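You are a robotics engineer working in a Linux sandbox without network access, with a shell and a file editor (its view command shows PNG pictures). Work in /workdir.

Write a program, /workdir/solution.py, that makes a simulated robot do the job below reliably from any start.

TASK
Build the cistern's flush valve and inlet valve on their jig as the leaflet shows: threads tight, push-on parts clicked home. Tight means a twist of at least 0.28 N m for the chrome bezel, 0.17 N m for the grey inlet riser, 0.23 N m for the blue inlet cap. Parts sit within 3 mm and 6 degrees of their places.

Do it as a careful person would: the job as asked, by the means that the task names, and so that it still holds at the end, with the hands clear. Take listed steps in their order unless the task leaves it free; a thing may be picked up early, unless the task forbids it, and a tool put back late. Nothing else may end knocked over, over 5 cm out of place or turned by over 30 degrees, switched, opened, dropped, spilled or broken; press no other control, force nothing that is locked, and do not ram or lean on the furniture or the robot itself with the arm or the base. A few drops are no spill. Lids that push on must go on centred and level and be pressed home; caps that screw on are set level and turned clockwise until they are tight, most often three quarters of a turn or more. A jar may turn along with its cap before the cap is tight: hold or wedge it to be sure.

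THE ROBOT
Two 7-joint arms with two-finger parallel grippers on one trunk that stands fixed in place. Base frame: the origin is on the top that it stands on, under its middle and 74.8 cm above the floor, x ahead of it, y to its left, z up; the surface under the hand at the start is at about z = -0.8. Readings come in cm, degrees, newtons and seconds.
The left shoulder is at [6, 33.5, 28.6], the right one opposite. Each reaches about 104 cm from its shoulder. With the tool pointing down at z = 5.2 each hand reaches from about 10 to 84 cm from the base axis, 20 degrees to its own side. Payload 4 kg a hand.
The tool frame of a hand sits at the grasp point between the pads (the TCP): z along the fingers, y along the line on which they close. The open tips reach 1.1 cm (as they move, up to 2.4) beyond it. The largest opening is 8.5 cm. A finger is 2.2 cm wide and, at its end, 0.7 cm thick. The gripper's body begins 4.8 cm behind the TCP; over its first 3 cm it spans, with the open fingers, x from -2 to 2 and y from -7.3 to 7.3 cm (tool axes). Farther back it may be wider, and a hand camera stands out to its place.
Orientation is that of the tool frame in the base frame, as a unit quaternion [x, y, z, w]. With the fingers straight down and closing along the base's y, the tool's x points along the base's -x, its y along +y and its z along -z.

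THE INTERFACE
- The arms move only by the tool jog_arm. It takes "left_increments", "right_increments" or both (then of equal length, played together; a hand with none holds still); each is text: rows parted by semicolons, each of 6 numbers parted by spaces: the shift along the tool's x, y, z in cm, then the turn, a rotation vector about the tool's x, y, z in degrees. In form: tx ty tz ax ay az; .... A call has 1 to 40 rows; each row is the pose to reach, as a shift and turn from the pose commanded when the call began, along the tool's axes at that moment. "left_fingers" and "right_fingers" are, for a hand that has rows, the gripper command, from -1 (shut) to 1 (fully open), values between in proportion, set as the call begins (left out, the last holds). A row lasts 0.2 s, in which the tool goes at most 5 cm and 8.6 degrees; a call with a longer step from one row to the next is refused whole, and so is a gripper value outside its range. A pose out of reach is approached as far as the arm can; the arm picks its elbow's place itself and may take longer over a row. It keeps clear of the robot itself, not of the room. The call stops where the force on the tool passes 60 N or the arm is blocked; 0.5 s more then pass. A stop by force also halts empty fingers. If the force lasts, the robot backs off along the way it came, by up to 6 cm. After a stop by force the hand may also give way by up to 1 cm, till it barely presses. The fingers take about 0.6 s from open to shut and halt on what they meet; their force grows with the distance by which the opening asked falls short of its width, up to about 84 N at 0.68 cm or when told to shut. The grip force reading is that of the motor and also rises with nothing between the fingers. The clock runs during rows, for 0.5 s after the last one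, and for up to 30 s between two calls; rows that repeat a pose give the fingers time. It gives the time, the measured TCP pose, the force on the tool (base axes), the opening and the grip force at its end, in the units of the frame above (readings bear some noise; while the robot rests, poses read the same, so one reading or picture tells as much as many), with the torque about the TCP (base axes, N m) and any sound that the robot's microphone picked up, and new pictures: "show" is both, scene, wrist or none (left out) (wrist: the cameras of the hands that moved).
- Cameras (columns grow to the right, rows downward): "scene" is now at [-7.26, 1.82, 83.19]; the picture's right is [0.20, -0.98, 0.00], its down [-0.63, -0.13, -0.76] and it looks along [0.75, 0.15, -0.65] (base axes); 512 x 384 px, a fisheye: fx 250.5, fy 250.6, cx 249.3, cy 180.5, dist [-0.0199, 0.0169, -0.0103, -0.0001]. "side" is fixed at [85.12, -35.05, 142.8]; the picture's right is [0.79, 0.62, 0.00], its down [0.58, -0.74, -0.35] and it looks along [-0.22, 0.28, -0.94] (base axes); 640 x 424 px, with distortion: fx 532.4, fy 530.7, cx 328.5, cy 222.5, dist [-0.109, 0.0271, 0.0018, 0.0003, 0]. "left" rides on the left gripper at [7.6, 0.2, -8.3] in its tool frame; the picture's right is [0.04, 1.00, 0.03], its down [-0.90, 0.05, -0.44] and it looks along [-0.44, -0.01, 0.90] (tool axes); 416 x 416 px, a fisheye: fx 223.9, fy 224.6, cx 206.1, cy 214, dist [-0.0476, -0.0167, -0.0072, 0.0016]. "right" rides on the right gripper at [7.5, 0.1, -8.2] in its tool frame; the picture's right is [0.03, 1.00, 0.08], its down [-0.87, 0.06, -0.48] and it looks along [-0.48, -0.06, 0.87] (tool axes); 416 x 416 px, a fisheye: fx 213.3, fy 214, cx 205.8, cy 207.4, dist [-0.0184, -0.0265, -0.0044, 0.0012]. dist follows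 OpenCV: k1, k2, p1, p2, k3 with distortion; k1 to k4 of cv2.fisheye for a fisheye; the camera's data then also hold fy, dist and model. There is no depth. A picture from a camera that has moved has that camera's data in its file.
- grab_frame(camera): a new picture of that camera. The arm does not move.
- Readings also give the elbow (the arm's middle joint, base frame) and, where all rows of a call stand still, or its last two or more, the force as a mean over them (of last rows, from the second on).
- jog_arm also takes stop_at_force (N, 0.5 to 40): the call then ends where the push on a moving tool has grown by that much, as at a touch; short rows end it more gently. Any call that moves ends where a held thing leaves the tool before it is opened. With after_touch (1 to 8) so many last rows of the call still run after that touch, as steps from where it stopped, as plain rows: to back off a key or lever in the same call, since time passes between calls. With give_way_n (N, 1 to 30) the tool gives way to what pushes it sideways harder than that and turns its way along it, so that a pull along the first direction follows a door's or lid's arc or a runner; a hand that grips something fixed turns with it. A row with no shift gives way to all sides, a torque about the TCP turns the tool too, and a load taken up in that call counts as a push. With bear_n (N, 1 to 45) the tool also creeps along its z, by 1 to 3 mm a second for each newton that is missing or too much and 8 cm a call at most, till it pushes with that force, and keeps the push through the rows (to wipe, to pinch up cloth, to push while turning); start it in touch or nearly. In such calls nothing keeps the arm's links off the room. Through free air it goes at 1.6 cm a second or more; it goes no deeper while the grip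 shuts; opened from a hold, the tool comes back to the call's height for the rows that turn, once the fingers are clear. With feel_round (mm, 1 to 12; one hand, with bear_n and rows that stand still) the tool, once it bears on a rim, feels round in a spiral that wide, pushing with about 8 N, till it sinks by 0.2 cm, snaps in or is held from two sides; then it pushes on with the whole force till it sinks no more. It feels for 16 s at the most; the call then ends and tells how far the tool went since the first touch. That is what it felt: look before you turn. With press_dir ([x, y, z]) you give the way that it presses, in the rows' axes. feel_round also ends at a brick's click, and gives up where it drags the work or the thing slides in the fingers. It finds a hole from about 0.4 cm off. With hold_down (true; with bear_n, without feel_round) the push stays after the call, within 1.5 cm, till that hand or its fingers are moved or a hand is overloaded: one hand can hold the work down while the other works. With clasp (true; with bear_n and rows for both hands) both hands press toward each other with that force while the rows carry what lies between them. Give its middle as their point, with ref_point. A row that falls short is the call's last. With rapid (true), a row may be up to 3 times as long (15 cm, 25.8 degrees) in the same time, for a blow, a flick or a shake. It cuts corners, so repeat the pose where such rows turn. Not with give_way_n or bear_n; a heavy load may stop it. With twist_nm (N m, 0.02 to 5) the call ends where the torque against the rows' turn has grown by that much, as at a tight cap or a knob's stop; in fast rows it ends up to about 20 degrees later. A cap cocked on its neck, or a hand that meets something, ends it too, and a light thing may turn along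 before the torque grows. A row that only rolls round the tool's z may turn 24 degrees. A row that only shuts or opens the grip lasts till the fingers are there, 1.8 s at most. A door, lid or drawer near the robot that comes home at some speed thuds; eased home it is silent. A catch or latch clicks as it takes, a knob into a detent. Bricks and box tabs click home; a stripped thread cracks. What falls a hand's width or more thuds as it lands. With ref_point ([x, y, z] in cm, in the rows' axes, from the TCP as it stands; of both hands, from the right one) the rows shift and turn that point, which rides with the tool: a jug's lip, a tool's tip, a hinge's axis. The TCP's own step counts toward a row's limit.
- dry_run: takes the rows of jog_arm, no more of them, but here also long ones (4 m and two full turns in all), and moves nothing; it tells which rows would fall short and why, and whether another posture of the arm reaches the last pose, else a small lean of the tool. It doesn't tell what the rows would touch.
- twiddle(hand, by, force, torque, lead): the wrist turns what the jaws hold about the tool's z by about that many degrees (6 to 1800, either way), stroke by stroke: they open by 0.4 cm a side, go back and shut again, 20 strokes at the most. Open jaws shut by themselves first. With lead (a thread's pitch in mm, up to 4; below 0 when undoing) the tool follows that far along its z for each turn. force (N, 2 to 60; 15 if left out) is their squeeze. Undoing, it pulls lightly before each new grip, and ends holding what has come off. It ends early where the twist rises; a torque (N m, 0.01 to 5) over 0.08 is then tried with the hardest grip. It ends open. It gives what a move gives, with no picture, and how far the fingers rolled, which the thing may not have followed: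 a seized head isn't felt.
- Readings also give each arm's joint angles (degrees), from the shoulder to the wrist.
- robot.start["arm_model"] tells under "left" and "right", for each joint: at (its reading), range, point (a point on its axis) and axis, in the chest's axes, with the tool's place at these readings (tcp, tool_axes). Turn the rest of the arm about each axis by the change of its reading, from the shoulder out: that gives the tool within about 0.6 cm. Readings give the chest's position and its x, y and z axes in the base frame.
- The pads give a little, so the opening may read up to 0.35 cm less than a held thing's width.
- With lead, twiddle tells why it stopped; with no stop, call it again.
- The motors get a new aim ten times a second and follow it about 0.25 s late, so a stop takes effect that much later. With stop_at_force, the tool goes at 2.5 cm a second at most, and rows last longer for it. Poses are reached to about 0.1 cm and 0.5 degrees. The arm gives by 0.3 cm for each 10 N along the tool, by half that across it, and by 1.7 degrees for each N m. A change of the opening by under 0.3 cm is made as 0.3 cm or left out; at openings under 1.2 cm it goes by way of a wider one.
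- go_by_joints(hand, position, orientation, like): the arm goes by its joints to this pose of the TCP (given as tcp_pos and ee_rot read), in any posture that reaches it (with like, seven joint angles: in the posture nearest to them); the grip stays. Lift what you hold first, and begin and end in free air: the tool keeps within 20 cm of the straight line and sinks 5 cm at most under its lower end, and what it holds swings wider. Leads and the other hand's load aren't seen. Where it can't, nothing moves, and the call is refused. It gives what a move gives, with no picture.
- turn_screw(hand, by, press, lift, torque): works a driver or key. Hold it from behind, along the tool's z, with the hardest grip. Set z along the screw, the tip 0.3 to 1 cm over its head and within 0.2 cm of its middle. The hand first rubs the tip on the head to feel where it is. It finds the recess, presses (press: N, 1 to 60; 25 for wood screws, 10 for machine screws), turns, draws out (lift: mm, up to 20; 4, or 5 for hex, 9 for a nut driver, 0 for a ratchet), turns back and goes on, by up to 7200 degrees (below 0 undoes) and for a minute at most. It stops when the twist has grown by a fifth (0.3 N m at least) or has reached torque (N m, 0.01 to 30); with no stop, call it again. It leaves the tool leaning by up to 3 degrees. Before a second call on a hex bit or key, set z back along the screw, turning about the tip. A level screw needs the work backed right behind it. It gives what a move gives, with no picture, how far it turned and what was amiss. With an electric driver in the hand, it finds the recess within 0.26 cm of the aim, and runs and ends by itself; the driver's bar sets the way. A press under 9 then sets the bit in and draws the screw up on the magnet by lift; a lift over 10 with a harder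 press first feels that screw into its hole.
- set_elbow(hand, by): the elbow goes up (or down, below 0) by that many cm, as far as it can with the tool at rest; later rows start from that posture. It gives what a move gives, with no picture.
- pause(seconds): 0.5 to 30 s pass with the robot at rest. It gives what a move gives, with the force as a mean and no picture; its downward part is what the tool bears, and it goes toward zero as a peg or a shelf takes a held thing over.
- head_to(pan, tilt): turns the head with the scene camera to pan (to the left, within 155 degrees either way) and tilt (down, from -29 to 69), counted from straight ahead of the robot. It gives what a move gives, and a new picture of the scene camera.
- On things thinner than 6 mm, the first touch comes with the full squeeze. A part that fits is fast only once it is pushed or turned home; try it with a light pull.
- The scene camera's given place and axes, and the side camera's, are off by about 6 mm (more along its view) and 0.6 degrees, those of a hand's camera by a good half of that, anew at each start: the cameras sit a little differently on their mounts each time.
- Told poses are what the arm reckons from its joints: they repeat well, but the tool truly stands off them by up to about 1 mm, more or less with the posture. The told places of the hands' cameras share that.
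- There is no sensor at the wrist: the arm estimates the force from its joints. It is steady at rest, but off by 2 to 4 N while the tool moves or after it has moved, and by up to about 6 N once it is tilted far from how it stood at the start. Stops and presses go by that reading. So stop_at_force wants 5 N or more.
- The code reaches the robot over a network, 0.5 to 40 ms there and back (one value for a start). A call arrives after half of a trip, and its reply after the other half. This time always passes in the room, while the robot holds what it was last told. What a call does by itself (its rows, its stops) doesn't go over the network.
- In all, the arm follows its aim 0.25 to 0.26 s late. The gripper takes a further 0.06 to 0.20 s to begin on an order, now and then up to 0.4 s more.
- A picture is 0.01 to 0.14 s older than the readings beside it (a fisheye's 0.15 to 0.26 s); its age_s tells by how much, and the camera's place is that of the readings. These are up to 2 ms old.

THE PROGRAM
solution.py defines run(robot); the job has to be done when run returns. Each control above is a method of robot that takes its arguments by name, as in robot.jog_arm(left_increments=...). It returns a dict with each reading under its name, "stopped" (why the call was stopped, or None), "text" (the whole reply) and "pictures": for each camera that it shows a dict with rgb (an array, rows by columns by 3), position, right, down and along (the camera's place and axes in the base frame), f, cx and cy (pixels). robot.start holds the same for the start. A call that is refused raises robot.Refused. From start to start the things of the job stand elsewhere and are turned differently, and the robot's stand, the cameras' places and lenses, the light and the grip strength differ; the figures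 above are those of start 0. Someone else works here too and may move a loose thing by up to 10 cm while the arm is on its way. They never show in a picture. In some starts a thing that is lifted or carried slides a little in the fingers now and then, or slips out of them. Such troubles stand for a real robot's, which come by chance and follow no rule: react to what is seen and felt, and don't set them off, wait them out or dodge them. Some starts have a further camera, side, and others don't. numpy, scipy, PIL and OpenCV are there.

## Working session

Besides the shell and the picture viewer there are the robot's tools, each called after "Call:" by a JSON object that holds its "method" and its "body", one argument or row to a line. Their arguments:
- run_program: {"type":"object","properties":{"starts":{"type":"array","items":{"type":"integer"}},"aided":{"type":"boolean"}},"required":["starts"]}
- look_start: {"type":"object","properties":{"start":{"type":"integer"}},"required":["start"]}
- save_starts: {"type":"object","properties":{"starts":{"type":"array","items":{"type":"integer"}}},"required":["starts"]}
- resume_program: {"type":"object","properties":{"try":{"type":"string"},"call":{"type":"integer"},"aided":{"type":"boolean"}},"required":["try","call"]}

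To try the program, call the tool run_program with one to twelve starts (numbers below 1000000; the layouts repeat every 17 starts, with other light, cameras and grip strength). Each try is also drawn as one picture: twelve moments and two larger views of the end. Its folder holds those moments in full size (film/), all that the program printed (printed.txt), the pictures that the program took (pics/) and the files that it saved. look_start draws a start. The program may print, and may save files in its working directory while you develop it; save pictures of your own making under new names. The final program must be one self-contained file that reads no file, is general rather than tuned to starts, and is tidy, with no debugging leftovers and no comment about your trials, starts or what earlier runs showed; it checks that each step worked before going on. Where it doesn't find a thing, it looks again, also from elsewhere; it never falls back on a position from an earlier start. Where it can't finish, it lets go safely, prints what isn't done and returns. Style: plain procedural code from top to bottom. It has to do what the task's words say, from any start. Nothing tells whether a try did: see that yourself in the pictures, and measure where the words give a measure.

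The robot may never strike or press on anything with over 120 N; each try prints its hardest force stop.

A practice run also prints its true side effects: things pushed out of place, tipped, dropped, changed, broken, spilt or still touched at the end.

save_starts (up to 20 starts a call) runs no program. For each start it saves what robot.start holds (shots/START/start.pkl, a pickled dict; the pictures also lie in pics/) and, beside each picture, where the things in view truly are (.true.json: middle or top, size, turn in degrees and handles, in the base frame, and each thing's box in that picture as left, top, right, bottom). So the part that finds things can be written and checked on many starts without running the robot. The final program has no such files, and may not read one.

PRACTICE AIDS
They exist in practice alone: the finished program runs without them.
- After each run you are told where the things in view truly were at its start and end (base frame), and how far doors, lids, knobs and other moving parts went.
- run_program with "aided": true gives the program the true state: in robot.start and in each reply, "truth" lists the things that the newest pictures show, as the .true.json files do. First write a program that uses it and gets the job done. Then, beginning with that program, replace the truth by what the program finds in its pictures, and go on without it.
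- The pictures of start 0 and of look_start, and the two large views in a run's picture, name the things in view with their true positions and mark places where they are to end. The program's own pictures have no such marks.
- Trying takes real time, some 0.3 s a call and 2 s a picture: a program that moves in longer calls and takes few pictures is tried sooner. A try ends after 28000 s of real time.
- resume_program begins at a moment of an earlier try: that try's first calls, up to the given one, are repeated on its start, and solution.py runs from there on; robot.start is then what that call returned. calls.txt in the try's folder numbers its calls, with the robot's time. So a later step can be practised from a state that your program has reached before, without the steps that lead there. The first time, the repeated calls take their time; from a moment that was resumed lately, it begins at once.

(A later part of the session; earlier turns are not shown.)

```bash
cd /workdir/dev; cat p3_see.py p4_room.py
```

```text
# ---------------------------------------------------------------- pictures

def project(view, points):
    """Pixels of base-frame points in a hand camera's fisheye picture."""
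    local = (points - view["eye"]) @ view["axes"]
    out = np.hypot(local[..., 0], local[..., 1]) + 1e-9
    angle = np.arctan2(out, local[..., 2])
    k, square = view["dist"], angle * angle
    bent = angle * (1 + square * (k[0] + square * (k[1] + square * (k[2] + square * k[3]))))
    bent = np.where(angle > 1.25, 10.0, bent)
    return local[..., :2] * (bent / out)[..., None] * view["focal"] + view["centre"]


def sample(image, pixels):
    """Interpolated values at pixels of any array shape; zero outside the image."""
    flat = pixels.reshape(-1, 2).astype(np.float32)
    grid = np.zeros((len(flat) // 256 + 1, 256, 2), np.float32)
    grid.reshape(-1, 2)[:len(flat)] = flat
    values = cv2.remap(image, grid, None, cv2.INTER_LINEAR)
    return values.reshape((-1,) + image.shape[2:])[:len(flat)].reshape(pixels.shape[:-1] + image.shape[2:])


def blur(image, sigma):
    return cv2.GaussianBlur(image, (0, 0), sigma)


def mount(view, error):
    """Sets a view's true place from the told one and the error of the camera's mount."""
    view["eye"] = view["told_eye"] + view["told_axes"] @ error[:3]
    view["axes"] = view["told_axes"] @ turned(error[3:6])


def mask_gripper(view):
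    """Marks the pixels that show the room, not the own gripper or the lens's dark border."""
    rows, columns = np.indices(view["log"].shape[:2])
    free = (np.hypot(columns - view["centre"][0], rows - view["centre"][1]) < 1.04 * view["focal"][0]).astype(np.uint8)
    half, tip = view["width"] / 2, tip_reach(view["width"])
    pad = [(x, y, z) for x in (-1.15, 1.15) for y in (half, half + 1.1) for z in (tip, tip - 4)]
    joint = [(x, y, z) for x in (-2, 2) for y in (half - 0.1, half + 3.4) for z in (tip - 3.9, tip - 6)]
    knuckle = [(x, y, -8.0) for x in (-2, 2) for y in (0.3, 4.0, 7.6)]
    palm = [(x, y, z) for x in (-3, 0, 3) for y in (0, 2, 4) for z in (-5.5, -9)]
    for corners, side in itertools.product((pad, joint + knuckle, palm), (-1, 1)):
        corners = np.array(corners) * [1, side, 1]
        between = (corners[:, None] + (corners - corners[:, None]) * np.linspace(0, 1, 9)[:, None, None, None])
        pixels = project(view, between.reshape(-1, 3) @ view["tool"].T + view["tcp"])
        pixels = pixels[np.abs(pixels - view["centre"]).max(axis=1) < 600]
        if len(pixels) > 2:
            cv2.fillConvexPoly(free, cv2.convexHull(np.round(pixels).astype(np.int32)), 0)
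    view["free"] = cv2.erode(free, np.ones((3, 3), np.uint8), borderValue=0).astype(np.float32)


def make_view(hand, picture):
    """A picture with its camera, in log colours, and the direction of the edge at each pixel."""
    log = np.log(picture["rgb"].astype(np.float32) + 12.0)
    smooth = blur(log, 0.7)
    dx, dy = cv2.Sobel(smooth, cv2.CV_32F, 1, 0) / 8, cv2.Sobel(smooth, cv2.CV_32F, 0, 1) / 8
    xx, yy, xy = (dx * dx).mean(axis=2), (dy * dy).mean(axis=2), (dx * dy).mean(axis=2)
    floor = 0.02 ** 2 + (1.2 * np.exp(-smooth.mean(axis=2))) ** 2
    tcp, tool = pose_of(hand)
    view = {"hand": hand, "tcp": tcp, "tool": tool, "width": opening(hand), "log": log,
            "tone": blur(picture["rgb"].astype(np.float32), 0.6),
            "edge": np.dstack([xx - yy, 2 * xy]) / (xx + yy + floor)[..., None],
            "told_eye": np.array(picture["position"], float),
            "told_axes": np.column_stack([picture["right"], picture["down"], picture["along"]]),
            "focal": np.array([picture["f"], picture["fy"]]),
            "centre": np.array([picture["cx"], picture["cy"]]), "dist": picture["dist"]}
    mount(view, world["mounts"][hand])
    mask_gripper(view)
    return view


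def look(hand):
    """A picture from this hand's camera, once the arm has come to rest."""
    wait()
    return make_view(hand, world["robot"].grab_frame(camera=hand)["pictures"][hand])


# ---------------------------------------------------------------- fitting shapes to edges

def hidden(body, points, eye):
    """Which points the body hides from the eye; all in the body's frame."""
    ray = eye - points
    ray = np.where(np.abs(ray) < 1e-9, 1e-9, ray)
    result = np.zeros(len(points), bool)
    skin = 0.025

    def span(axis, low, high):
        a, b = (low - points[:, axis]) / ray[:, axis], (high - points[:, axis]) / ray[:, axis]
        return np.minimum(a, b), np.maximum(a, b)

    for x, y, low, high, inner, outer in body["rings"]:
        enter, leave = span(2, low + skin, high - skin)
        flat = points[:, :2] - (x, y)
        a, b, c = (ray[:, :2] ** 2).sum(axis=1), (flat * ray[:, :2]).sum(axis=1), (flat ** 2).sum(axis=1)
        root = np.sqrt(np.maximum(b * b - a * (c - (outer - skin) ** 2), 0))
        enter = np.maximum(np.maximum(enter, (-b - root) / a), 0)
        leave = np.minimum(np.minimum(leave, (-b + root) / a), 1)
        farthest = np.maximum(c + enter * (2 * b + enter * a), c + leave * (2 * b + leave * a))
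        result |= (enter < leave) & (farthest > (inner + skin) ** 2)
    for x, y, low, high, half_x, half_y in body["boxes"]:
        spans = np.array([span(0, x - half_x + skin, x + half_x - skin), span(1, y - half_y + skin, y + half_y - skin),
                          span(2, low + skin, high - skin)])
        result |= np.maximum(spans[:, 0].max(axis=0), 0) < np.minimum(spans[:, 1].min(axis=0), 1)
    return result


def outline(body, eye, spacing):
    """Points on the edges and contours that the eye sees of a body, and their directions."""
    points, tangents = [], []

    def line(start, end):
        count = int(np.ceil(np.linalg.norm(np.subtract(end, start)) / spacing))
        points.append(np.linspace(start, end, 2 * count + 1)[1::2])
        tangents.append(np.tile(unit(np.subtract(end, start)), (count, 1)))

    # The thinnest rings stand for bevels, which have no edge at their foot.
    circles = [(x, y, z, r) for x, y, low, high, inner, outer in body["rings"]
               for z in (low, high)[high - low < 0.25:] for r in (inner, outer) if r > 0]
    for x, y, z, r in circles:
        if circles.count((x, y, z, r)) == 1:
            t = np.linspace(0, 2 * np.pi, max(8, int(2 * np.pi * r / spacing)), endpoint=False)
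            points.append(np.c_[x + r * np.cos(t), y + r * np.sin(t), np.full(len(t), z)])
            tangents.append(np.c_[-np.sin(t), np.cos(t), np.zeros(len(t))])
    for x, y, low, high, _, outer in body["rings"]:
        away = eye[:2] - (x, y)
        if np.linalg.norm(away) > 1.3 * outer:
            for side in (-1, 1):
                touch = (x, y, 0) + outer * level(bearing(away) + side * np.degrees(np.arccos(outer / np.linalg.norm(away))))
                line(touch + low * UP, touch + high * UP)
    for x, y, low, high, half_x, half_y in body["boxes"]:
        corners = [(x + a * half_x, y + b * half_y) for a, b in ((-1, -1), (1, -1), (1, 1), (-1, 1))]
        for i in range(4):
            line(corners[i - 1] + (high,), corners[i] + (high,))
            if high - low > 0.5:
                line(corners[i - 1] + (low,), corners[i] + (low,))
                line(corners[i] + (low,), corners[i] + (high,))
    points, tangents = np.vstack(points), np.vstack(tangents)
    seen = ~hidden(body, points, eye)
    return points[seen], tangents[seen]


def pose_from(part):
    """A part's place as (origin, axes, scale)."""
    return part["foot"], swing(UP, part["axis"]), world["scale"]


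def to_body(pose, points):
    return (points - pose[0]) @ pose[1] / pose[2]


def from_body(pose, points):
    return pose[0] + pose[2] * np.asarray(points, float) @ pose[1].T


def in_sight(view, points, screens):
    """Which points neither the gripper nor any of the screens, pairs of body and pose, hides."""
    seen = sample(view["free"], project(view, points)) > 0.99
    for body, pose in screens:
        seen &= ~hidden(body, to_body(pose, points), to_body(pose, view["eye"]))
    return seen


def seen_edges(view, body, pose, screens=(), pixels_apart=3.0):
    """The body's edge points in sight, their pixels, and their normals in the picture."""
    eye = to_body(pose, view["eye"])
    points, tangents = outline(body, eye, pixels_apart * np.linalg.norm(eye) / view["focal"][0])
    points, tangents = from_body(pose, points), tangents @ pose[1].T
    seen = in_sight(view, points, screens)
    points, tangents = points[seen], tangents[seen]
    pixels = project(view, points)
    along = unit(project(view, points + 0.01 * tangents) - pixels)
    return points, pixels, along[:, ::-1] * [-1, 1]


def edge_match(view, pixels, normals):
    """From -1 to 1 for each pixel: how clearly an edge with this normal passes there."""
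    doubled = np.c_[normals[:, 0] ** 2 - normals[:, 1] ** 2, 2 * normals[:, 0] * normals[:, 1]]
    return (sample(view["edge"], pixels) * doubled).sum(axis=-1)


def nearest_edges(view, pixels, normals, reach):
    """How far along each normal the likeliest edge lies, and how far it can be trusted."""
    offsets = np.arange(-reach - 1.0, reach + 1.01, 0.5)
    spots = pixels[:, None] + offsets[:, None] * normals[:, None]
    along = (normals[:, ::-1] * [-1, 1])[:, None]
    profile = np.mean([sample(view["tone"], spots + s * along) for s in (-1, 0, 1)], axis=0)
    slope = np.linalg.norm(profile[:, 2:] - profile[:, :-2], axis=2)
    offsets = offsets[1:-1]
    peak = np.zeros_like(slope, bool)
    peak[:, 1:-1] = (slope[:, 1:-1] >= slope[:, :-2]) & (slope[:, 1:-1] > slope[:, 2:])
    peak &= sample(view["free"], spots[:, 1:-1]) > 0.99
    clear = slope / (slope + 6.0 + 0.06 * profile[:, 1:-1].mean(axis=2))
    best = np.clip(np.argmax(peak * clear * np.exp(-0.5 * (offsets / reach) ** 2), axis=1), 1, len(offsets) - 2)
    row = np.arange(len(pixels))
    before, at, after = slope[row, best - 1], slope[row, best], slope[row, best + 1]
    fine = 0.25 * (before - after) / np.minimum(before - 2 * at + after, -1e-6)
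    return offsets[best] + np.clip(fine, -0.25, 0.25), peak[row, best] * clear[row, best] ** 2


def edge_score(views, body, pose, screens=()):
    """The share of the body's outline along which the views show an edge."""
    matches = []
    for view in views:
        _, pixels, normals = seen_edges(view, body, pose, screens)
        miss, trust = nearest_edges(view, pixels, normals, 2.0)
        matches.append(np.maximum(edge_match(view, pixels, normals), 0) * (trust > 0) * np.exp(-(miss / 1.6) ** 4))
    matches = np.concatenate(matches)
    return matches.sum() / (len(matches) + 5)


def fit(views, body, pose, doubt, screens=(), frame=None, pivot=None, reaches=(4, 3, 2, 1.5, 1.5)):
    """Moves a body onto the edges in the views.

    doubt holds seven standard deviations of the first guess: the shift and the turn about
    the pivot, both along the frame's axes, and the share by which its size may be off.
    """
    frame = np.eye(3) if frame is None else frame
    pivot = pose[0] if pivot is None else pivot
    doubt = np.array(doubt, float)
    change, now = np.zeros(7), pose
    for reach in reaches:
        slopes, misses, trusts = [], [], []
        for view in views:
            points, pixels, normals = seen_edges(view, body, now, screens)
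            miss, trust = nearest_edges(view, pixels, normals, reach)
            pull = np.stack([((project(view, points + 0.01 * e) - pixels) * normals).sum(axis=1) / 0.01
                             for e in np.eye(3)], axis=1)
            arm = points - pivot - frame @ change[:3]
            slopes.append(np.c_[pull @ frame, np.radians(np.cross(arm, pull) @ frame), (pull * arm).sum(axis=1)])
            misses.append(miss)
            trusts.append(trust)
        slopes, misses, trusts = np.vstack(slopes), np.concatenate(misses), np.concatenate(trusts)
        misses, slopes = misses + slopes @ change, slopes * doubt
        guess = change / np.maximum(doubt, 1e-12)
        for width in (0.6 * reach, 0.4 * reach, 0.3 * reach):
            weight = trusts / (1 + ((misses - slopes @ guess) / width) ** 2) ** 2 / (0.5 * reach) ** 2
            guess = np.linalg.solve((slopes.T * weight) @ slopes + np.eye(7), (slopes.T * weight) @ misses)
        change = guess * doubt
        turn, size = turned(frame @ change[3:6]), 1 + change[6]
        now = (pivot + frame @ change[:3] + size * turn @ (pose[0] - pivot), turn @ pose[1], pose[2] * size)
    return now


# ---------------------------------------------------------------- the bench and what is fixed on it

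def plane_grid(middle, half, cell, height):
    steps = np.arange(-half, half + cell / 2, cell, dtype=np.float32)
    x, y = np.meshgrid(middle[0] + steps, middle[1] + steps)
    return np.dstack([x, y, np.full_like(x, height)])


def plane_map(views, images, grid):
    """The mean at each point of what the views' images hold there."""
    total, count = 0.0, 0.01
    for view, image in zip(views, images):
        pixels = project(view, grid)
        seen = sample(view["free"], pixels)
        total, count = total + seen * sample(image, pixels), count + seen
    return total / count


def peaks(score, apart, count):
    """Rows and columns of the highest local maxima."""
    rows, columns = np.nonzero((score == ndimage.maximum_filter(score, 2 * apart + 1)) & (score > 0))
    best = np.argsort(-score[rows, columns])[:count]
    return list(zip(rows[best], columns[best]))


def tint(log):
    """Brightness, red over green and green over blue."""
    return log @ np.array([[1 / 3, 1, 0], [1 / 3, -1, 1], [1 / 3, 0, -1]], np.float32)


def measure_wood(views):
    """The bench's colour as one camera sees it."""
    grid = plane_grid((38, 0), 24, 1.0, world["bench"])
    colours = [sample(view["log"], project(view, grid))[in_sight(view, grid, ())] for view in views]
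    return np.median(np.vstack(colours), axis=0)


def bare_wood(view):
    off = tint(blur(view["log"], 0.8) - world["wood"][view["hand"]])
    return view["free"] * (np.hypot(off[..., 1], off[..., 2]) < 0.16) * (np.abs(off[..., 0]) < 0.4)


def find_jig(views):
    """The dark plate with the two bosses: its pose and how well it matches."""
    grid = plane_grid((45, 0), 50, 0.5, world["bench"] + 0.8)
    darkness = [np.clip((world["wood"][v["hand"]][0] - v["log"][..., 0]) / 0.6, 0, 1) for v in views]
    dark = plane_map(views, darkness, grid)
    patch, yaws, scores = plane_grid((0, 0), 14, 0.5, 0), np.arange(0, 180, 7.5), []
    for yaw in yaws:
        beyond = (np.abs(patch @ about("z", yaw))[..., :2] - JIG["boxes"][0][4:]).max(axis=2)
        inside, rim = beyond < -0.3, (beyond > 0) & (beyond < 2.5)
        scores.append(cv2.filter2D(dark, -1, inside / inside.sum() - rim / rim.sum()))
    scores, poses = np.array(scores), []
    for (row, column), flip in itertools.product(peaks(scores.max(axis=0), 12, 3), (0, 180)):
        yaw = yaws[np.argmax(scores[:, row, column])] + flip
        pose = (grid[row, column] - 0.8 * UP, about("z", yaw), world["scale"])
        poses.append(fit(views, JIG, pose, (1, 1, 0.5, 0, 0, 5, 0.03), reaches=(5, 4, 3, 3)))
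    return max(poses, key=lambda pose: boss_match(views, pose))


def boss_match(views, pose):
    """How well the jig's outline matches, each view being allowed its own small shift."""
    near = sorted(views, key=lambda v: -len(seen_edges(v, JIG, pose)[0]))[:3]
    return np.mean([edge_score([v], JIG, fit([v], JIG, pose, (0.4, 0.4, 0.4, 0, 0, 1, 0))) for v in near])


def find_leaflet(views, jig):
    """The sheet that leans behind the jig: where paper lies within its border and wood without."""
    def border(inset):
        points = [(x, inset, 0) for x in np.linspace(-19, 19, 8)]
        return points + [(side * (21 - inset), y, 0) for side in (-1, 1) for y in (2, 6, 10, 14)]

    points = np.array(border(1.0) + border(-1.0)) @ about("x", 60).T
    origins = jig[0] + np.array(list(itertools.product(range(-18, 19), range(11, 28), [0.2]))) @ jig[1].T
    paper = [np.clip((world["wood"][v["hand"]] - v["log"]) @ np.float32([1, 0, -1]) / 0.3, 0, 1) for v in views]
    best_score, best = -np.inf, None
    for yaw, size in itertools.product(range(-15, 16, 3), (0.92, 0.98, 1.04, 1.1)):
        axes = jig[1] @ about("z", yaw)
        found = plane_map(views, paper, origins[:, None] + size * points @ axes.T)
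        scores = found[:, :16].mean(axis=1) - found[:, 16:].mean(axis=1)
        if scores.max() > best_score:
            best_score, best = scores.max(), (origins[np.argmax(scores)], axes @ about("x", 60), size)
    return fit(views, SHEET, best, (1, 1, 0.1, 1, 1, 2, 0.03), reaches=(5, 4, 3, 2))


def find_rack(views, jig, side):
    """The rack that is screwed down beside the jig on this side."""
    guess = (jig[0] + jig[1] @ [25.0 * side, 10.5, 0], jig[1], jig[2])
    return fit(views, RACK, guess, (0.3, 0.3, 0, 0, 0, 0.5, 0))


def solids_of(body, pose):
    solids = [drum(from_body(pose, [x, y, low]), from_body(pose, [x, y, high]), outer * pose[2])
              for x, y, low, high, _, outer in body["rings"]]
    for x, y, low, high, half_x, half_y in body["boxes"]:
        half = np.array([half_x, half_y, (high - low) / 2]) * pose[2]
        solids.append(block(from_body(pose, [x, y, (low + high) / 2]), pose[1], half))
    return solids


def map_room(views, jig):
    """Notes all that stays where it is. The jig stands square in the middle of the bench."""
    sheet, racks = find_leaflet(views, jig), [find_rack(views, jig, side) for side in (-1, 1)]
    world.update(jig=jig, racks=racks, scale=jig[2])
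    world["screens"] = [(JIG, jig), (SHEET, sheet)] + [(RACK, rack) for rack in racks]
    solids = [solid for body, pose in world["screens"] for solid in solids_of(body, pose)]
    solids += [block(pose[0], pose[1], np.array([half, 1.1, 0.5]) * pose[2])
               for pose, half in zip([jig] + racks, (11.4, 8.7, 8.7))]
    stand = (sheet[0], about("z", bearing(sheet[1][:, 0])), sheet[2])
    solids += [block(from_body(stand, [0, 20 - half, 0]), stand[1], np.array([21, half, high]) * sheet[2])
               for half, high in ((8, 6), (5, 16), (2.5, 26))]
    solids += [block(jig[0] + jig[1] @ middle, jig[1], half) for middle, half in
               (([0, 52, 0], [99, 10, 200]), ([75, 0, 0], [10, 99, 200]), ([-80, 0, 0], [10, 99, 30]))]
    world["fixtures"] = solids


def grain_on_bench(view, grid, cell):
    """The wood's grain laid on the bench plane, and where it is usable."""
    grey, wood = view["log"].mean(axis=2), view["wood"]
    rays = grid - view["eye"].astype(np.float32)
    distance = np.linalg.norm(rays, axis=2)
    spread = 0.4 * cell * view["focal"][0] / np.median(distance)
    if spread > 0.6:
        grey = blur(grey * wood, spread) / (blur(wood, spread) + 1e-6)
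    pixels = project(view, grid)
    usable = (sample(wood, pixels) > 0.99).astype(np.float32)
    grey = sample(grey, pixels) * usable
    fine, coarse = (blur(grey, s) / (blur(usable, s) + 1e-6) for s in (1.0, 3.0))
    sharp = distance ** 2 / -rays[..., 2] / view["focal"][0] < 3 * cell
    return fine - coarse, cv2.erode(usable, np.ones((3, 3), np.uint8)) * sharp


def pad_offset(view):
    """How far from their true place the open fingers seem to be, along the camera's axes."""
    view = dict(view, free=np.ones_like(view["free"]))
    poses = [(view["tcp"] + view["tool"] @ [x, 0, z], view["tool"][:, [1, 2, 0]], 1.0)
             for x in (-0.1, 0, 0.1) for z in (-0.3, -0.15, 0, 0.15)]
    pose = max(poses, key=lambda pose: edge_score([view], PADS, pose))
    pose = fit([view], PADS, pose, (0.2, 0.2, 0.2, 0, 0, 0, 0), reaches=(4, 3, 2, 2))
    return (pose[0] - view["tcp"]) @ view["told_axes"]


def calibrate(views, middle):
    """The error of one camera's mount, and the bench's height.

    They are those at which the views agree on the wood's grain and show the fingers where they are.
    """
    expected = np.r_[np.zeros(6), world["bench"]]
    doubt = np.array([0.3, 0.3, 0.4, 0.35, 0.35, 0.35, 1.0])
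    guess = expected.copy()
    for view in views:
        view["wood"] = cv2.erode(bare_wood(view), np.ones((7, 7), np.uint8))
    for step, cell in enumerate([0.8] * 6 + [0.4] * 6 + [0.2] * 9 + [0.1] * 4):
        grid = plane_grid(middle, min(30, 200 * cell), cell, guess[6])
        for view in views:
            mount(view, guess)
        if step in (16, 19, 22):
            expected[:3], doubt[:3] = guess[:3] - np.median([pad_offset(v) for v in views], axis=0), 0.003
        prior = np.diag(doubt ** -2)
        grain, weight = np.array([grain_on_bench(view, grid, cell) for view in views]).swapaxes(0, 1)
        weight *= weight.sum(axis=0) >= 2
        mean = (grain * weight).sum(axis=0) / (weight.sum(axis=0) + 1e-6)
        noise = 1.5 * np.median(np.abs(grain - mean)[weight > 0])
        weight /= 1 + ((grain - mean) / (2.5 * noise)) ** 2
        share = weight / (weight.sum(axis=0) + 1e-6)
        mean = (grain * share).sum(axis=0)
        rise_y, rise_x = np.gradient(mean, cell)
        slopes = np.zeros(grain.shape + (7,), np.float32)
        for view, slope in zip(views, slopes):
            rays = grid - view["eye"]
            pull = np.dstack([rise_x, rise_y, -(rise_x * rays[..., 0] + rise_y * rays[..., 1]) / rays[..., 2]])
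            slope[:] = np.dstack([-pull @ view["axes"], -np.radians(np.cross(rays, pull) @ view["axes"]), pull[..., 2]])
        slopes -= (slopes * share[..., None]).sum(axis=0)
        used = weight > 0
        weighted = slopes[used].T * (weight[used] / (12 * noise ** 2)).astype(float)
        guess -= 1.3 * np.linalg.solve(weighted @ slopes[used] + prior,
                                       weighted @ (grain - mean)[used] + prior @ (guess - expected))
    for view in views:
        mount(view, guess)
    return guess[:6], guess[6]


def overview(hand):
    """Pictures of the whole bench from high above."""
    side, views = (1 if hand == "left" else -1), []
    for x, y, heading, lean in ((32, 20, 70, 25), (50, 10, 0, 35), (50, 0, -70, 30), (26, 10, -150, 20)):
        travel(hand, np.array([x, side * y, 34.0]), tool_axes(side * heading, lean))
        views.append(look(hand))
    return views


def close_ups(hand, spot, sides, nearest):
    """Pictures of a spot from those sides that the hand can get to, as near as there is room."""
    outward, views = bearing(spot - world["arms"][hand]["shoulder"]), []
    for heading, wished in sides:
        for lean, farther in itertools.product((wished, 0, 35, 50), (0, 3, 6, 10, 14)):
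            axes = tool_axes(outward + heading, lean)
            position = spot - (nearest + farther) * axes[:, 2]
            posture = inverse(hand, position, axes)
            if posture is not None and arm_gaps(hand, posture, obstacles(hand)).min() > 1.2:
                travel(hand, position, axes)
                views.append(look(hand))
                break
    return views


def survey():
    """Looks the bench over, calibrates both hand cameras on it and maps it. Returns the pictures."""
    world["fixtures"] = [block([60, 0, 0], np.eye(3), [42, 70, 29.5])]
    for hand in HANDS:
        glide(hand, np.r_[pose_of(hand)[0][:2], 40.0])
    views = {hand: overview(hand) for hand in HANDS}
    world["wood"] = {hand: measure_wood(views[hand]) for hand in HANDS}
    jig = find_jig(views["left"] + views["right"])
    map_room(views["left"] + views["right"], jig)
    world["fixtures"] += [block([45, 0, 0], np.eye(3), [60, 70, 10.5])]
    world["fixtures"] += [block(rack[0], rack[1], [6, 2, 16]) for rack in world["racks"]]
    heights = []
    for hand in reversed(HANDS):
        views[hand] += close_ups(hand, jig[0], ((-135, 20), (-45, 0), (45, 20), (135, 0)), 14)
        for end in (-45, 45):
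            spot = jig[0] + jig[1] @ [end, -5, 0]
            if spot[0] > 20:
                views[hand] += close_ups(hand, spot, [(0, 35)], 26)
        world["mounts"][hand], height = calibrate(views[hand], jig[0])
        heights.append(height)
    world["bench"] = np.mean(heights)
    views = views["left"] + views["right"]
    jig = fit(views, JIG, (np.r_[jig[0][:2], world["bench"]], jig[1], jig[2]),
              (0.5, 0.5, 0, 0, 0, 2, 0.02), reaches=(6, 4, 3, 2, 1.5, 1.5))
    if edge_score(views, JIG, jig) < 0.3:
        raise Trouble("the jig was not found")
    map_room(views, jig)
    return views
```

```bash
cd /workdir/dev; cat p5_parts.py p6_plan.py
```

```text
# ---------------------------------------------------------------- finding the parts

# Ranges of log brightness, red over green and green over blue, in light that shows the bench as WOOD.
WOOD = np.array([5.07, 0.16, 0.35])
TINTS = {
    "gasket": [(0, 4.1), (-0.05, 0.3), (-0.05, 0.7)],
    "seat": [(4.4, 5.1), (-0.05, 0.1), (-0.05, 0.12)],
    "seal": [(4.1, 4.9), (0.7, 2), (-0.2, 0.8)],
    "tube": [(4.8, 6), (0, 0.13), (0, 0.26)],
    "float": [(3.6, 5), (-1, -0.2), (-1, -0.2)],
    "tower": [(4.8, 6), (0, 0.13), (0, 0.26)],
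    "bezel": [(4.4, 6), (-0.05, 0.13), (-0.05, 0.26)],
    "ring": [(4.1, 5.4), (-2, -0.25), (-0.1, 0.3)],
    "button": [(4, 5.3), (-1, -0.2), (0.3, 2)],
    "riser": [(4.3, 5), (0, 0.12), (0, 0.18)],
    "cup": [(0, 4.3), (-0.05, 0.2), (-0.05, 0.35)],
    "filter": [(4.6, 5.3), (0.03, 0.25), (0.6, 2)],
    "diaphragm": [(4.3, 5), (0.42, 0.75), (0.35, 1.4)],
    "cap": [(3.8, 5), (-1, -0.2), (-1, -0.25)],
}

# How far the axis is from upright when a part lies on its side; the thin rings never do.
LYING = {"seat": 69, "tube": 95, "float": 90, "tower": 90, "bezel": 80, "ring": 90, "button": 90, "riser": 92,
         "cup": 90, "filter": 78, "diaphragm": 90, "cap": 90}
STEMMED = ("tube", "button", "riser", "filter")

# A cap on its head shows all the edges of an upright one; the bezel's reflections fake edges.
UPSIDE_DOWN_ODDS = {"cap": 1.05, "bezel": 0.75}

# The most distinct parts are sought first, so that later ones are not mistaken for them.
SEARCH_ORDER = ("seal", "ring", "float", "cap", "button", "cup", "seat", "tube", "tower", "riser", "diaphragm",
                "filter", "gasket", "bezel")


def score_of(part):
    return part["score"]


def either_way_up(name):
    return len(RINGS[name]) == 1


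def flesh(name):
    """Points spread through the part's thick sections, in its own frame and at its true size."""
    rings, k = shape(name)[shape(name)[:, 3] > 0.8], np.arange(36)
    low, high, inner, outer = rings[k % len(rings)].T
    radius = 0.35 * inner + 0.65 * outer
    return np.c_[radius * np.cos(2.4 * k), radius * np.sin(2.4 * k), low + (high - low) * (0.1 + 0.8 * (k * 0.29 % 1))]


def waist(name):
    """The height of the middle of the part's bulk."""
    low, high, _, outer = shape(name).T
    return np.average((low + high) / 2, weights=(high - low) * outer ** 2)


def middle_of(name, part):
    return part["foot"] + waist(name) * part["axis"]


def likeness(view, name):
    """For each pixel, from 0 to 1, how much it has the part's colour rather than the bench's."""
    wood = tint(world["wood"][view["hand"]])
    colour = tint(blur(view["log"], 0.6))
    unlike_wood = 1 - np.exp(-(((colour - wood) / np.float32([0.7, 0.12, 0.15])) ** 2).sum(axis=2))
    colour -= np.float32((wood - WOOD) * [1, 0.4, 0.5])
    low, high = np.float32(TINTS[name]).T
    excess = (colour - np.clip(colour, low, high)) / np.float32([0.2, 0.08, 0.1])
    return unlike_wood * np.exp(-(excess ** 2).sum(axis=2))


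def stands_over(body, pose, spots):
    return np.all(np.abs(to_body(pose, spots))[..., :2] < body["boxes"][0][4:], axis=-1)


def resting(name, spots, axis):
    """The foot of a part that rests with its middle over these spots: on the bench, the jig's plate or a rack."""
    rings = shape(name)
    lowest = (rings[:, :2] * axis[2] - rings[:, 3:] * np.hypot(axis[0], axis[1])).min()
    on_rack = RACK["boxes"][0][3] * world["scale"]
    if axis[2] > 0.99 and name in STEMMED:
        on_rack -= rings[0, 1]
    ground = JIG["boxes"][0][3] * world["scale"] * stands_over(JIG, world["jig"], spots)
    ground = ground + on_rack * sum(stands_over(RACK, rack, spots) for rack in world["racks"])
    feet = spots - waist(name) * axis
    feet[..., 2] = world["bench"] + ground - lowest
    return feet


def on_open_bench(spots):
    """Which spots are on the bench and under neither the leaflet nor the robot."""
    jig, sheet = world["jig"], world["screens"][1][1]
    from_sheet = (spots - sheet[0]) @ about("z", bearing(sheet[1][:, 0])) / sheet[2]
    free = np.all(np.abs((spots - jig[0]) @ jig[1])[..., :2] < (63, 40), axis=-1)
    free &= (np.abs(from_sheet[..., 0]) > 21) | (from_sheet[..., 1] < 0)
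    for hand in HANDS:
        free &= np.abs(spots - world["arms"][hand]["shoulder"])[..., :2].max(axis=-1) > 6
    return free & (np.hypot(spots[..., 0], spots[..., 1]) > 6)


def screens_for(name):
    return world["screens"] + [(body_of(n), pose_from(part)) for n, part in world["parts"].items() if n != name]


def best_views(views, point, screens, count):
    clear = [view for view in views if in_sight(view, point[None], screens)[0]]
    return sorted(clear, key=lambda view: np.linalg.norm(view["eye"] - point))[:count]


def rim_map(views, grid, cell, radius):
    """For each point of a level grid, how clearly the views show a circle of this radius round it."""
    total, count = 0.0, 0.5
    for view in views:
        pixels = project(view, grid)
        flat = blur(sample(view["log"], pixels), 0.7)
        dx, dy = cv2.Sobel(flat, cv2.CV_32F, 1, 0) / 8, cv2.Sobel(flat, cv2.CV_32F, 0, 1) / 8
        xx, yy, xy = (np.einsum("ijk,ijk->ij", a, b) for a, b in ((dx, dx), (dy, dy), (dx, dy)))
        seen = sample(view["free"], pixels)
        total, count = total + seen / (xx + yy + 0.035 ** 2) * np.array([xx - yy, 2 * xy]), count + seen
    x, y, _ = np.moveaxis(plane_grid((0, 0), cell * (radius // cell + 3), cell, 0), 2, 0)
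    ring = np.exp(-((np.hypot(x, y) - radius) / cell) ** 2)
    ring /= ring.sum() * (x * x + y * y + 1e-6)
    return sum(cv2.filter2D(field / count, -1, ring * way) for field, way in zip(total, (x * x - y * y, 2 * x * y)))


def standing_places(name, views, images, middle, half, axis):
    """Places with the axis straight up or down at which the part's widest rim shows."""
    rings = shape(name)
    radius, along = max((r, z * axis[2]) for low, high, _, r in rings for z in (low, high))
    if name in ("tube", "riser") and axis[2] > 0:
        radius, along = rings[-1, 3], length(name)
    feet = resting(name, plane_grid(middle, half, 0.25, 0), axis).astype(np.float32)
    rims = feet + np.float32(along * UP)
    colour = blur(plane_map(views, images, rims[::2, ::2]), 1.4 * radius)
    score = rim_map(views, rims, 0.25, radius) * np.minimum(0.05 + cv2.resize(colour, rims.shape[1::-1]), 0.25)
    return [{"foot": feet[peak].astype(float), "axis": axis} for peak in peaks(score * on_open_bench(feet), 4, 12)]


def lying_places(name, views, images, middle, half, screens):
    """Places on its side, round the patches of its colour, at which the part's outline shows."""
    tilt, radius, found = np.radians(LYING[name]), shape(name)[:, 3].max(), []
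    axes = [level(yaw) * np.sin(tilt) + UP * np.cos(tilt) for yaw in range(0, 180 if either_way_up(name) else 360, 12)]
    grid = middle_of(name, {"foot": resting(name, plane_grid(middle, half, 0.5, 0), axes[0]), "axis": axes[0]})
    colour = plane_map(views, images, grid)
    patches = (blur(colour, 1.2 * radius) - 0.8 * blur(colour, 4 * radius)) * on_open_bench(grid)
    for peak in peaks(patches, 8, 4):
        near = best_views(views, grid[peak], screens, 3)
        if not near or patches[peak] < 0.3 * patches.max():
            continue
        spots = plane_grid(grid[peak], 0.6 + length(name) / 5, 0.25, 0).reshape(-1, 3)
        for axis in axes:
            feet = resting(name, spots, axis)
            central = {"foot": feet[len(feet) // 2], "axis": axis}
            matches = []
            for view in near:
                points, _, normals = seen_edges(view, body_of(name), pose_from(central), screens, 5.0)
                matches.append(edge_match(view, project(view, points + (feet - central["foot"])[:, None]), normals))
            scores = np.hstack(matches).sum(axis=1) / (np.hstack(matches).shape[1] + 5)
            best = np.argsort(-scores)[:30]
            scores = scores[best] * plane_map(views, images, feet[best, None] + flesh(name) @ swing(UP, axis).T).mean(axis=1)
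            found.append({"foot": feet[best[np.argmax(scores)]], "axis": axis, "score": scores.max()})
    return sorted(found, key=score_of)[-10:]


def settle(name, part, views, screens, spread=0.4):
    """The resting part's place moved onto the edges in the views, with a score from 0 to 1."""
    middle = middle_of(name, part)
    lying = abs(part["axis"][2]) < 0.9
    reach = np.clip(spread * views[0]["focal"][0] / np.linalg.norm(views[0]["eye"] - middle), 2.5, 8)
    pose = fit(views, body_of(name), pose_from(part), (spread, spread, 0.03, 0, 0, 10 * lying, 0), screens,
               pivot=middle, reaches=(reach, 0.8 * reach, 0.5 * reach + 1, 2, 1.5))
    return {"foot": pose[0], "axis": pose[1][:, 2], "score": edge_score(views, body_of(name), pose, screens)}


def colour_share(name, part, views, images):
    return plane_map(views, images, part["foot"] + flesh(name) @ swing(UP, part["axis"]).T).mean()


def overlaps(name, part, screens):
    """Whether much of the part would be inside something else."""
    points = part["foot"] + flesh(name) @ swing(UP, part["axis"]).T
    solids = [solid for body, pose in screens if body != RACK for solid in solids_of(body, pose)]
    return np.mean(gaps(np.c_[points, np.zeros(len(points))], solids).min(axis=0) < 0) > 0.12


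def rate(name, place, views, images, screens):
    """A place settled on the views and scored by outline and colour."""
    near = best_views(views, middle_of(name, place), screens, 8 if name == "tower" else 4)
    if not near or overlaps(name, place, screens):
        return dict(place, score=0.0)
    part = settle(name, place, near, screens)
    share = colour_share(name, part, views, images)
    if name != "bezel":
        part["score"] *= min(0.15 + 3 * share, 0.7 + 0.4 * share)
    return part


def variants(name, part, views):
    """Places nearby for which this one may have been mistaken."""
    foot, axis = part["foot"], part["axis"]
    if abs(axis[2]) > 0.9:
        places = [{"foot": foot + 0.5 * level(way), "axis": axis} for way in (0, 90, 180, 270)]
        return places + [{"foot": foot + 0.7 * UP, "axis": axis}] * (name in STEMMED and len(views) > 2)
    places = [{"foot": foot + by * axis * [1, 1, 0], "axis": axis} for by in (-1, -0.5, 0.5, 1)]
    return places + [{"foot": foot + (length(name) + by) * axis * [1, 1, 0], "axis": axis * [-1, -1, 1]}
                     for by in (-1, 0, 1)]


def polish(name, part, views, images, screens):
    for _ in range(3):
        best = max((rate(name, place, views, images, screens) for place in variants(name, part, views)), key=score_of)
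        if best["score"] < part["score"] + 0.01:
            break
        part = best
    return part


def search(name, views, middle, half):
    """The part's likeliest place within half of middle: standing, lying or upside down. Or None."""
    images, screens, best = [likeness(view, name) for view in views], screens_for(name), {"score": 0.22}
    ways = [(UP, 1.0)] + [(None, 0.95)] * (name in LYING)
    ways += [(-UP, UPSIDE_DOWN_ODDS.get(name, 0.9))] * (not either_way_up(name))
    for axis, odds in ways:
        if best["score"] > 0.55 and odds < 1:
            continue
        if axis is None:
            places = lying_places(name, views, images, middle, half, screens)
        else:
            places = standing_places(name, views, images, middle, half, axis)
        for part in sorted((rate(name, place, views, images, screens) for place in places), key=score_of)[:-3:-1]:
            if part["score"] > 0.5 * best["score"]:
                part = polish(name, part, views, images, screens)
                best = max(best, dict(part, score=odds * part["score"]), key=score_of)
    return best if "foot" in best else None


# ---------------------------------------------------------------- planning grips

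# The leaflet's steps in their order: each part's boss, and the height of its foot once it is home.
HOMES = {
    "gasket": (FLUSH_X, 3.4), "seat": (FLUSH_X, 1.32), "seal": (FLUSH_X, 5.15), "tube": (FLUSH_X, 4.3),
    "float": (FLUSH_X, 6.2), "tower": (FLUSH_X, 5.15), "bezel": (FLUSH_X, 15.95), "ring": (FLUSH_X, 17.55),
    "button": (FLUSH_X, 15.05), "riser": (INLET_X, 2.13), "cup": (INLET_X, 8.23), "filter": (INLET_X, 13.53),
    "diaphragm": (INLET_X, 16.23), "cap": (INLET_X, 14.33),
}

# The radius at which a part is gripped, the height of the finger tips in a grip along its axis, the height of
# the pads' middle in any other grip, and by how much the opening asked falls short of its width.
# The limp gasket is not squeezed, but taken from within on the backs of the opening fingers.
GRIPS = {
    "gasket": (1.6, 0, 0.4, 0), "seat": (2.9, 3.05, 3.4, 1), "seal": (1.97, 0, 0.4, 0.3),
    "tube": (0.95, 6.0, 5.8, 1), "float": (2.1, 2.3, 2.0, 1), "tower": (2.9, 6.8, 6.8, 1),
    "bezel": (2.7, 0.6, 1.75, 1), "ring": (2.25, 0.7, 1.0, 1), "button": (1.0, 4.1, 3.75, 1),
    "riser": (1.0, 10.5, 9.0, 1), "cup": (2.6, 1.5, 2.2, 1), "filter": (1.0, 1.9, 2.25, 1),
    "diaphragm": (1.0, 0, 0.45, 0.3), "cap": (1.7, 1.0, 1.8, 1),
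}

RUBBER = ("gasket", "seal", "diaphragm")

# The least gap that the hand keeps from other things.
ROOM = 0.15


def home_of(name):
    boss, height = HOMES[name]
    return {"foot": from_body(world["jig"], [boss, 0, height]), "axis": UP}


def loose_parts():
    return [name for name in world["parts"] if name not in world["mounted"]]


def heights_of(name, part):
    """The heights of the part's lowest and highest points."""
    rings, axis = shape(name), part["axis"]
    centres, spread = part["foot"][2] + rings[:, :2] * axis[2], rings[:, 3:] * np.hypot(axis[0], axis[1])
    return (centres - spread).min(), (centres + spread).max()


def in_tool(part, position, axes):
    return {"foot": (part["foot"] - position) @ axes, "axis": part["axis"] @ axes}


def grip_positions(name, part, axes):
    """Where the TCP can grip the part with the tool in these axes, each with the part's width there.

    The pads' lowest corners stay just clear of the ground. A lying part may also be taken shallower or by its stem.
    """
    radius, tips, middle = np.array(GRIPS[name][:3]) * world["scale"]
    if part["axis"] @ axes[:, 2] < -0.999:
        return [(part["foot"] + (tips + tip_reach(2 * radius)) * part["axis"], 2 * radius)]
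    holds, found = [(radius, middle, 9.0)], []
    floor = heights_of(name, part)[0] + (0.0 if name in RUBBER else 0.17)
    if abs(part["axis"][2]) < 0.9:
        _, high, _, stem = shape(name)[0]
        holds += [(stem, 0.4 * high, 9.0)] * (name in ("button", "filter")) + [(radius, middle, 0.3)]
    for radius, along, deepest in holds:
        touch = part["foot"] + along * part["axis"]
        bite = min(deepest, touch[2] - floor - (radius + 1.15) * abs(axes[2, 1]))
        across = min(1.1, bite / (2 * abs(axes[2, 0]) + 1e-6))
        depth = min(1.3, (bite - across * abs(axes[2, 0])) / -axes[2, 2])
        if bite > 0.25:
            offset = [np.sign(axes[2, 0]) * (1.1 - across), 0, depth - tip_reach(2 * radius)]
            found.append((touch + axes @ offset, 2 * radius))
    return found


def stroke(hand, position, axes, rise, load, solids):
    """A straight way down to a pose, with the fingers as far off the load as there is room.

    Its score grows with the room and falls with lean and awkward joints. None if it cannot be gone.
    """
    low = inverse(hand, position, axes)
    high = None if low is None else inverse(hand, position + rise * UP, axes)
    if high is None or np.abs(high - low).max() > 20 + 3 * rise:
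        return None
    limbs = limb_balls(hand, [low, high])
    limb_gap = min(gaps(limbs, solids).min(), over_bench(limbs)) - 1.0
    if limb_gap < ROOM:
        return None
    solids = [solid for solid in solids if np.linalg.norm(solid[0] - position) < 32 + np.linalg.norm(solid[2])]
    spots, best = position + np.outer(np.linspace(0, rise, int(rise) + 2), UP), None
    width = load["width"]
    for side in (-0.85,) if load["name"] == "gasket" else (0.9, 0.4):
        balls = placed(np.vstack([hand_balls(width), hand_balls(width + 2 * side)]), spots, axes)
        gap = min(gaps(balls, solids).min(), limb_gap, over_bench(balls[balls[:, 3] > 1]))
        score = min(gap, 0.4) + min(gap, 1.0) + 0.1 * min(gap, 4.0) + 0.6 * side - 3 * axes[2, 2] - (low[6] / 220) ** 4
        score -= 0.5 * np.exp(-(low[5] / 20) ** 2) + 0.5 * np.exp(-(high[3] / 35) ** 2)
        if gap >= ROOM and over_bench(balls) > -0.1 and (best is None or score > best["score"]):
            best = {"hand": hand, "position": position, "axes": axes, "rise": rise, "width": width + 2 * side,
                    "score": score}
        if gap > 0.7:
            break
    return best


def ways_to_hold(load, tilt):
    """Tool axes all round the vertical that hold the load with its axis so far from upright."""
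    now = tool_axes(0) @ load["axis"]
    wanted = level(bearing(now)) * np.sin(np.radians(tilt)) + UP * np.cos(np.radians(tilt))
    return about("z", np.arange(0, 360, 15)) @ swing(now, wanted) @ tool_axes(0)


def entry_height(name):
    """How far above its home the part's foot is level with the top of all that is built on its boss before it."""
    boss, home = HOMES[name]
    earlier = list(HOMES)[:list(HOMES).index(name)]
    tops = [HOMES[n][1] + RINGS[n][-1][1] for n in earlier if HOMES[n][0] == boss]
    return (max(tops + [ring[3] for ring in JIG["rings"] if ring[0] == boss]) - home) * world["scale"]


def plan_mounting(hand, load):
    """The best stroke that takes the load down to its home, or None."""
    name = load["name"]
    foot = home_of(name)["foot"]
    solids = [solid for solid in obstacles(hand, [name]) if np.linalg.norm((solid[0] - foot)[:2]) > 1]
    strokes = [stroke(hand, foot - axes @ load["foot"], axes, entry_height(name) + 2.0, load, solids)
               for axes in ways_to_hold(load, 0)]
    return max(filter(None, strokes), key=score_of, default=None)


def free_spots(name):
    """The roomiest spots of the bench that both hands reach from above."""
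    grid = plane_grid((35, 0), 30, 1.0, world["bench"] + 1.0)
    balls = np.c_[grid.reshape(-1, 3), np.zeros(grid.size // 3)]
    bosses = [from_body(world["jig"], [x, 0, 0]) for x in (FLUSH_X, INLET_X)]
    solids = obstacles("left", [name]) + [drum(boss, boss + UP, 7.0) for boss in bosses]
    room = np.min([gaps(balls + [0, 0, up, 0], solids) for up in (0, 2.5)], axis=(0, 1)).reshape(grid.shape[:2])
    room = np.minimum(room, (np.array([63, 40]) - np.abs((grid - world["jig"][0]) @ world["jig"][1])[..., :2]).min(axis=2) - 5)
    out = np.array([np.linalg.norm((grid - arm["shoulder"])[..., :2], axis=2) for arm in world["arms"].values()])
    score = (np.minimum(room, 9) + 0.1 * room - out.max(axis=0) / 30) * (out.min(axis=0) > 26) * (out.max(axis=0) < 66)
    return [grid[peak].astype(float) for peak in peaks(score * (room > 4), 3, 5)]


def plan_setting_down(hand, load, tilt, spots):
    """The best stroke that sets the load down at this tilt on the first spot that allows it, or None."""
    name = load["name"]
    solids = obstacles(hand, [name])
    for spot in spots:
        strokes = [stroke(hand, resting(name, spot, axes @ load["axis"]) - axes @ load["foot"], axes, 7.0, load, solids)
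                   for axes in ways_to_hold(load, tilt) if axes[2, 2] < -0.25]
        if any(strokes):
            return max(filter(None, strokes), key=score_of)
    return None


def grips(name, leans, rolls=(0,)):
    """The strokes with these leans that grip a loose part, the best first."""
    part, found = world["parts"][name], []
    standing = abs(part["axis"][2]) > 0.9
    headings = range(0, 360, 10) if standing else bearing(part["axis"]) + np.array([0, 180])
    low, high = heights_of(name, part)
    for hand in HANDS:
        solids = obstacles(hand, [name])
        for heading, lean, roll in itertools.product(headings, leans, [0] if standing else rolls):
            axes = turned(roll * part["axis"]) @ tool_axes(heading, lean)
            for rank, (position, width) in enumerate(grip_positions(name, part, axes)):
                load = dict(in_tool(part, position, axes), name=name, width=width)
                grip = stroke(hand, position, axes, 3.0 + min(high - low, 4.5), load, solids)
                if grip:
                    found.append(dict(grip, load=load, score=grip["score"] - abs(roll) / 30 - 0.7 * rank))
                    break
    return sorted(found, key=score_of, reverse=True)


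def plan_direct(name):
    """The best grip from straight above with which the part can go on to its home, or None."""
    if world["parts"][name]["axis"][2] < 0.9:
        return None
    found, plans = grips(name, [0]), []
    for hand in HANDS:
        grip = next((grip for grip in found if grip["hand"] == hand), None)
        mounting = grip and plan_mounting(hand, grip["load"])
        if mounting:
            plans.append(dict(grip, score=grip["score"] + mounting["score"]))
    return max(plans, key=score_of, default=None)


def plan_transfer(name):
    """A grip with which the part can be stood on a free spot, or failing that laid there. Or None."""
    spots = free_spots(name)
    found = grips(name, (0, 15, 25, 35, 45, 55, 65, -15, -25, -35, -45), (0, -15, 15, -30, 30))
    for tilt in (0, LYING[name]) if name in LYING else (0,):
        plans, tried = [], set()
        for grip in found:
            kind = (grip["hand"],) + tuple(np.round(grip["load"]["axis"], 2))
            if kind not in tried and len(plans) < 4:
                tried.add(kind)
                down = plan_setting_down(grip["hand"], grip["load"], tilt, spots)
                if down:
                    plans.append(dict(grip, tilt=tilt, score=grip["score"] + down["score"]))
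        if plans:
            return max(plans, key=score_of)
    return None


def parts_on(name):
    """The loose parts that stand on this one or hang over it."""
    solids = part_solids(name, world["parts"][name]["foot"], world["parts"][name]["axis"])
    drops = -np.outer(np.arange(0, 6, 0.3), UP)
    return [n for n in loose_parts() if n != name and gaps(placed(
        part_balls(n, world["parts"][n]["foot"], world["parts"][n]["axis"]), drops, np.eye(3)), solids).min() < -0.3]


def gets_hemmed_in(name):
    """Whether what is built before this part's turn will keep the hands from it."""
    present = world["parts"]
    earlier = list(HOMES)[:list(HOMES).index(name)]
    if not any(np.linalg.norm((present[name]["foot"] - home_of(n)["foot"])[:2]) < 14 for n in earlier):
        return False
    world["parts"] = {**present, **{n: home_of(n) for n in earlier}}
    hemmed_in = not grips(name, [0])
    world["parts"] = present
    return hemmed_in
```

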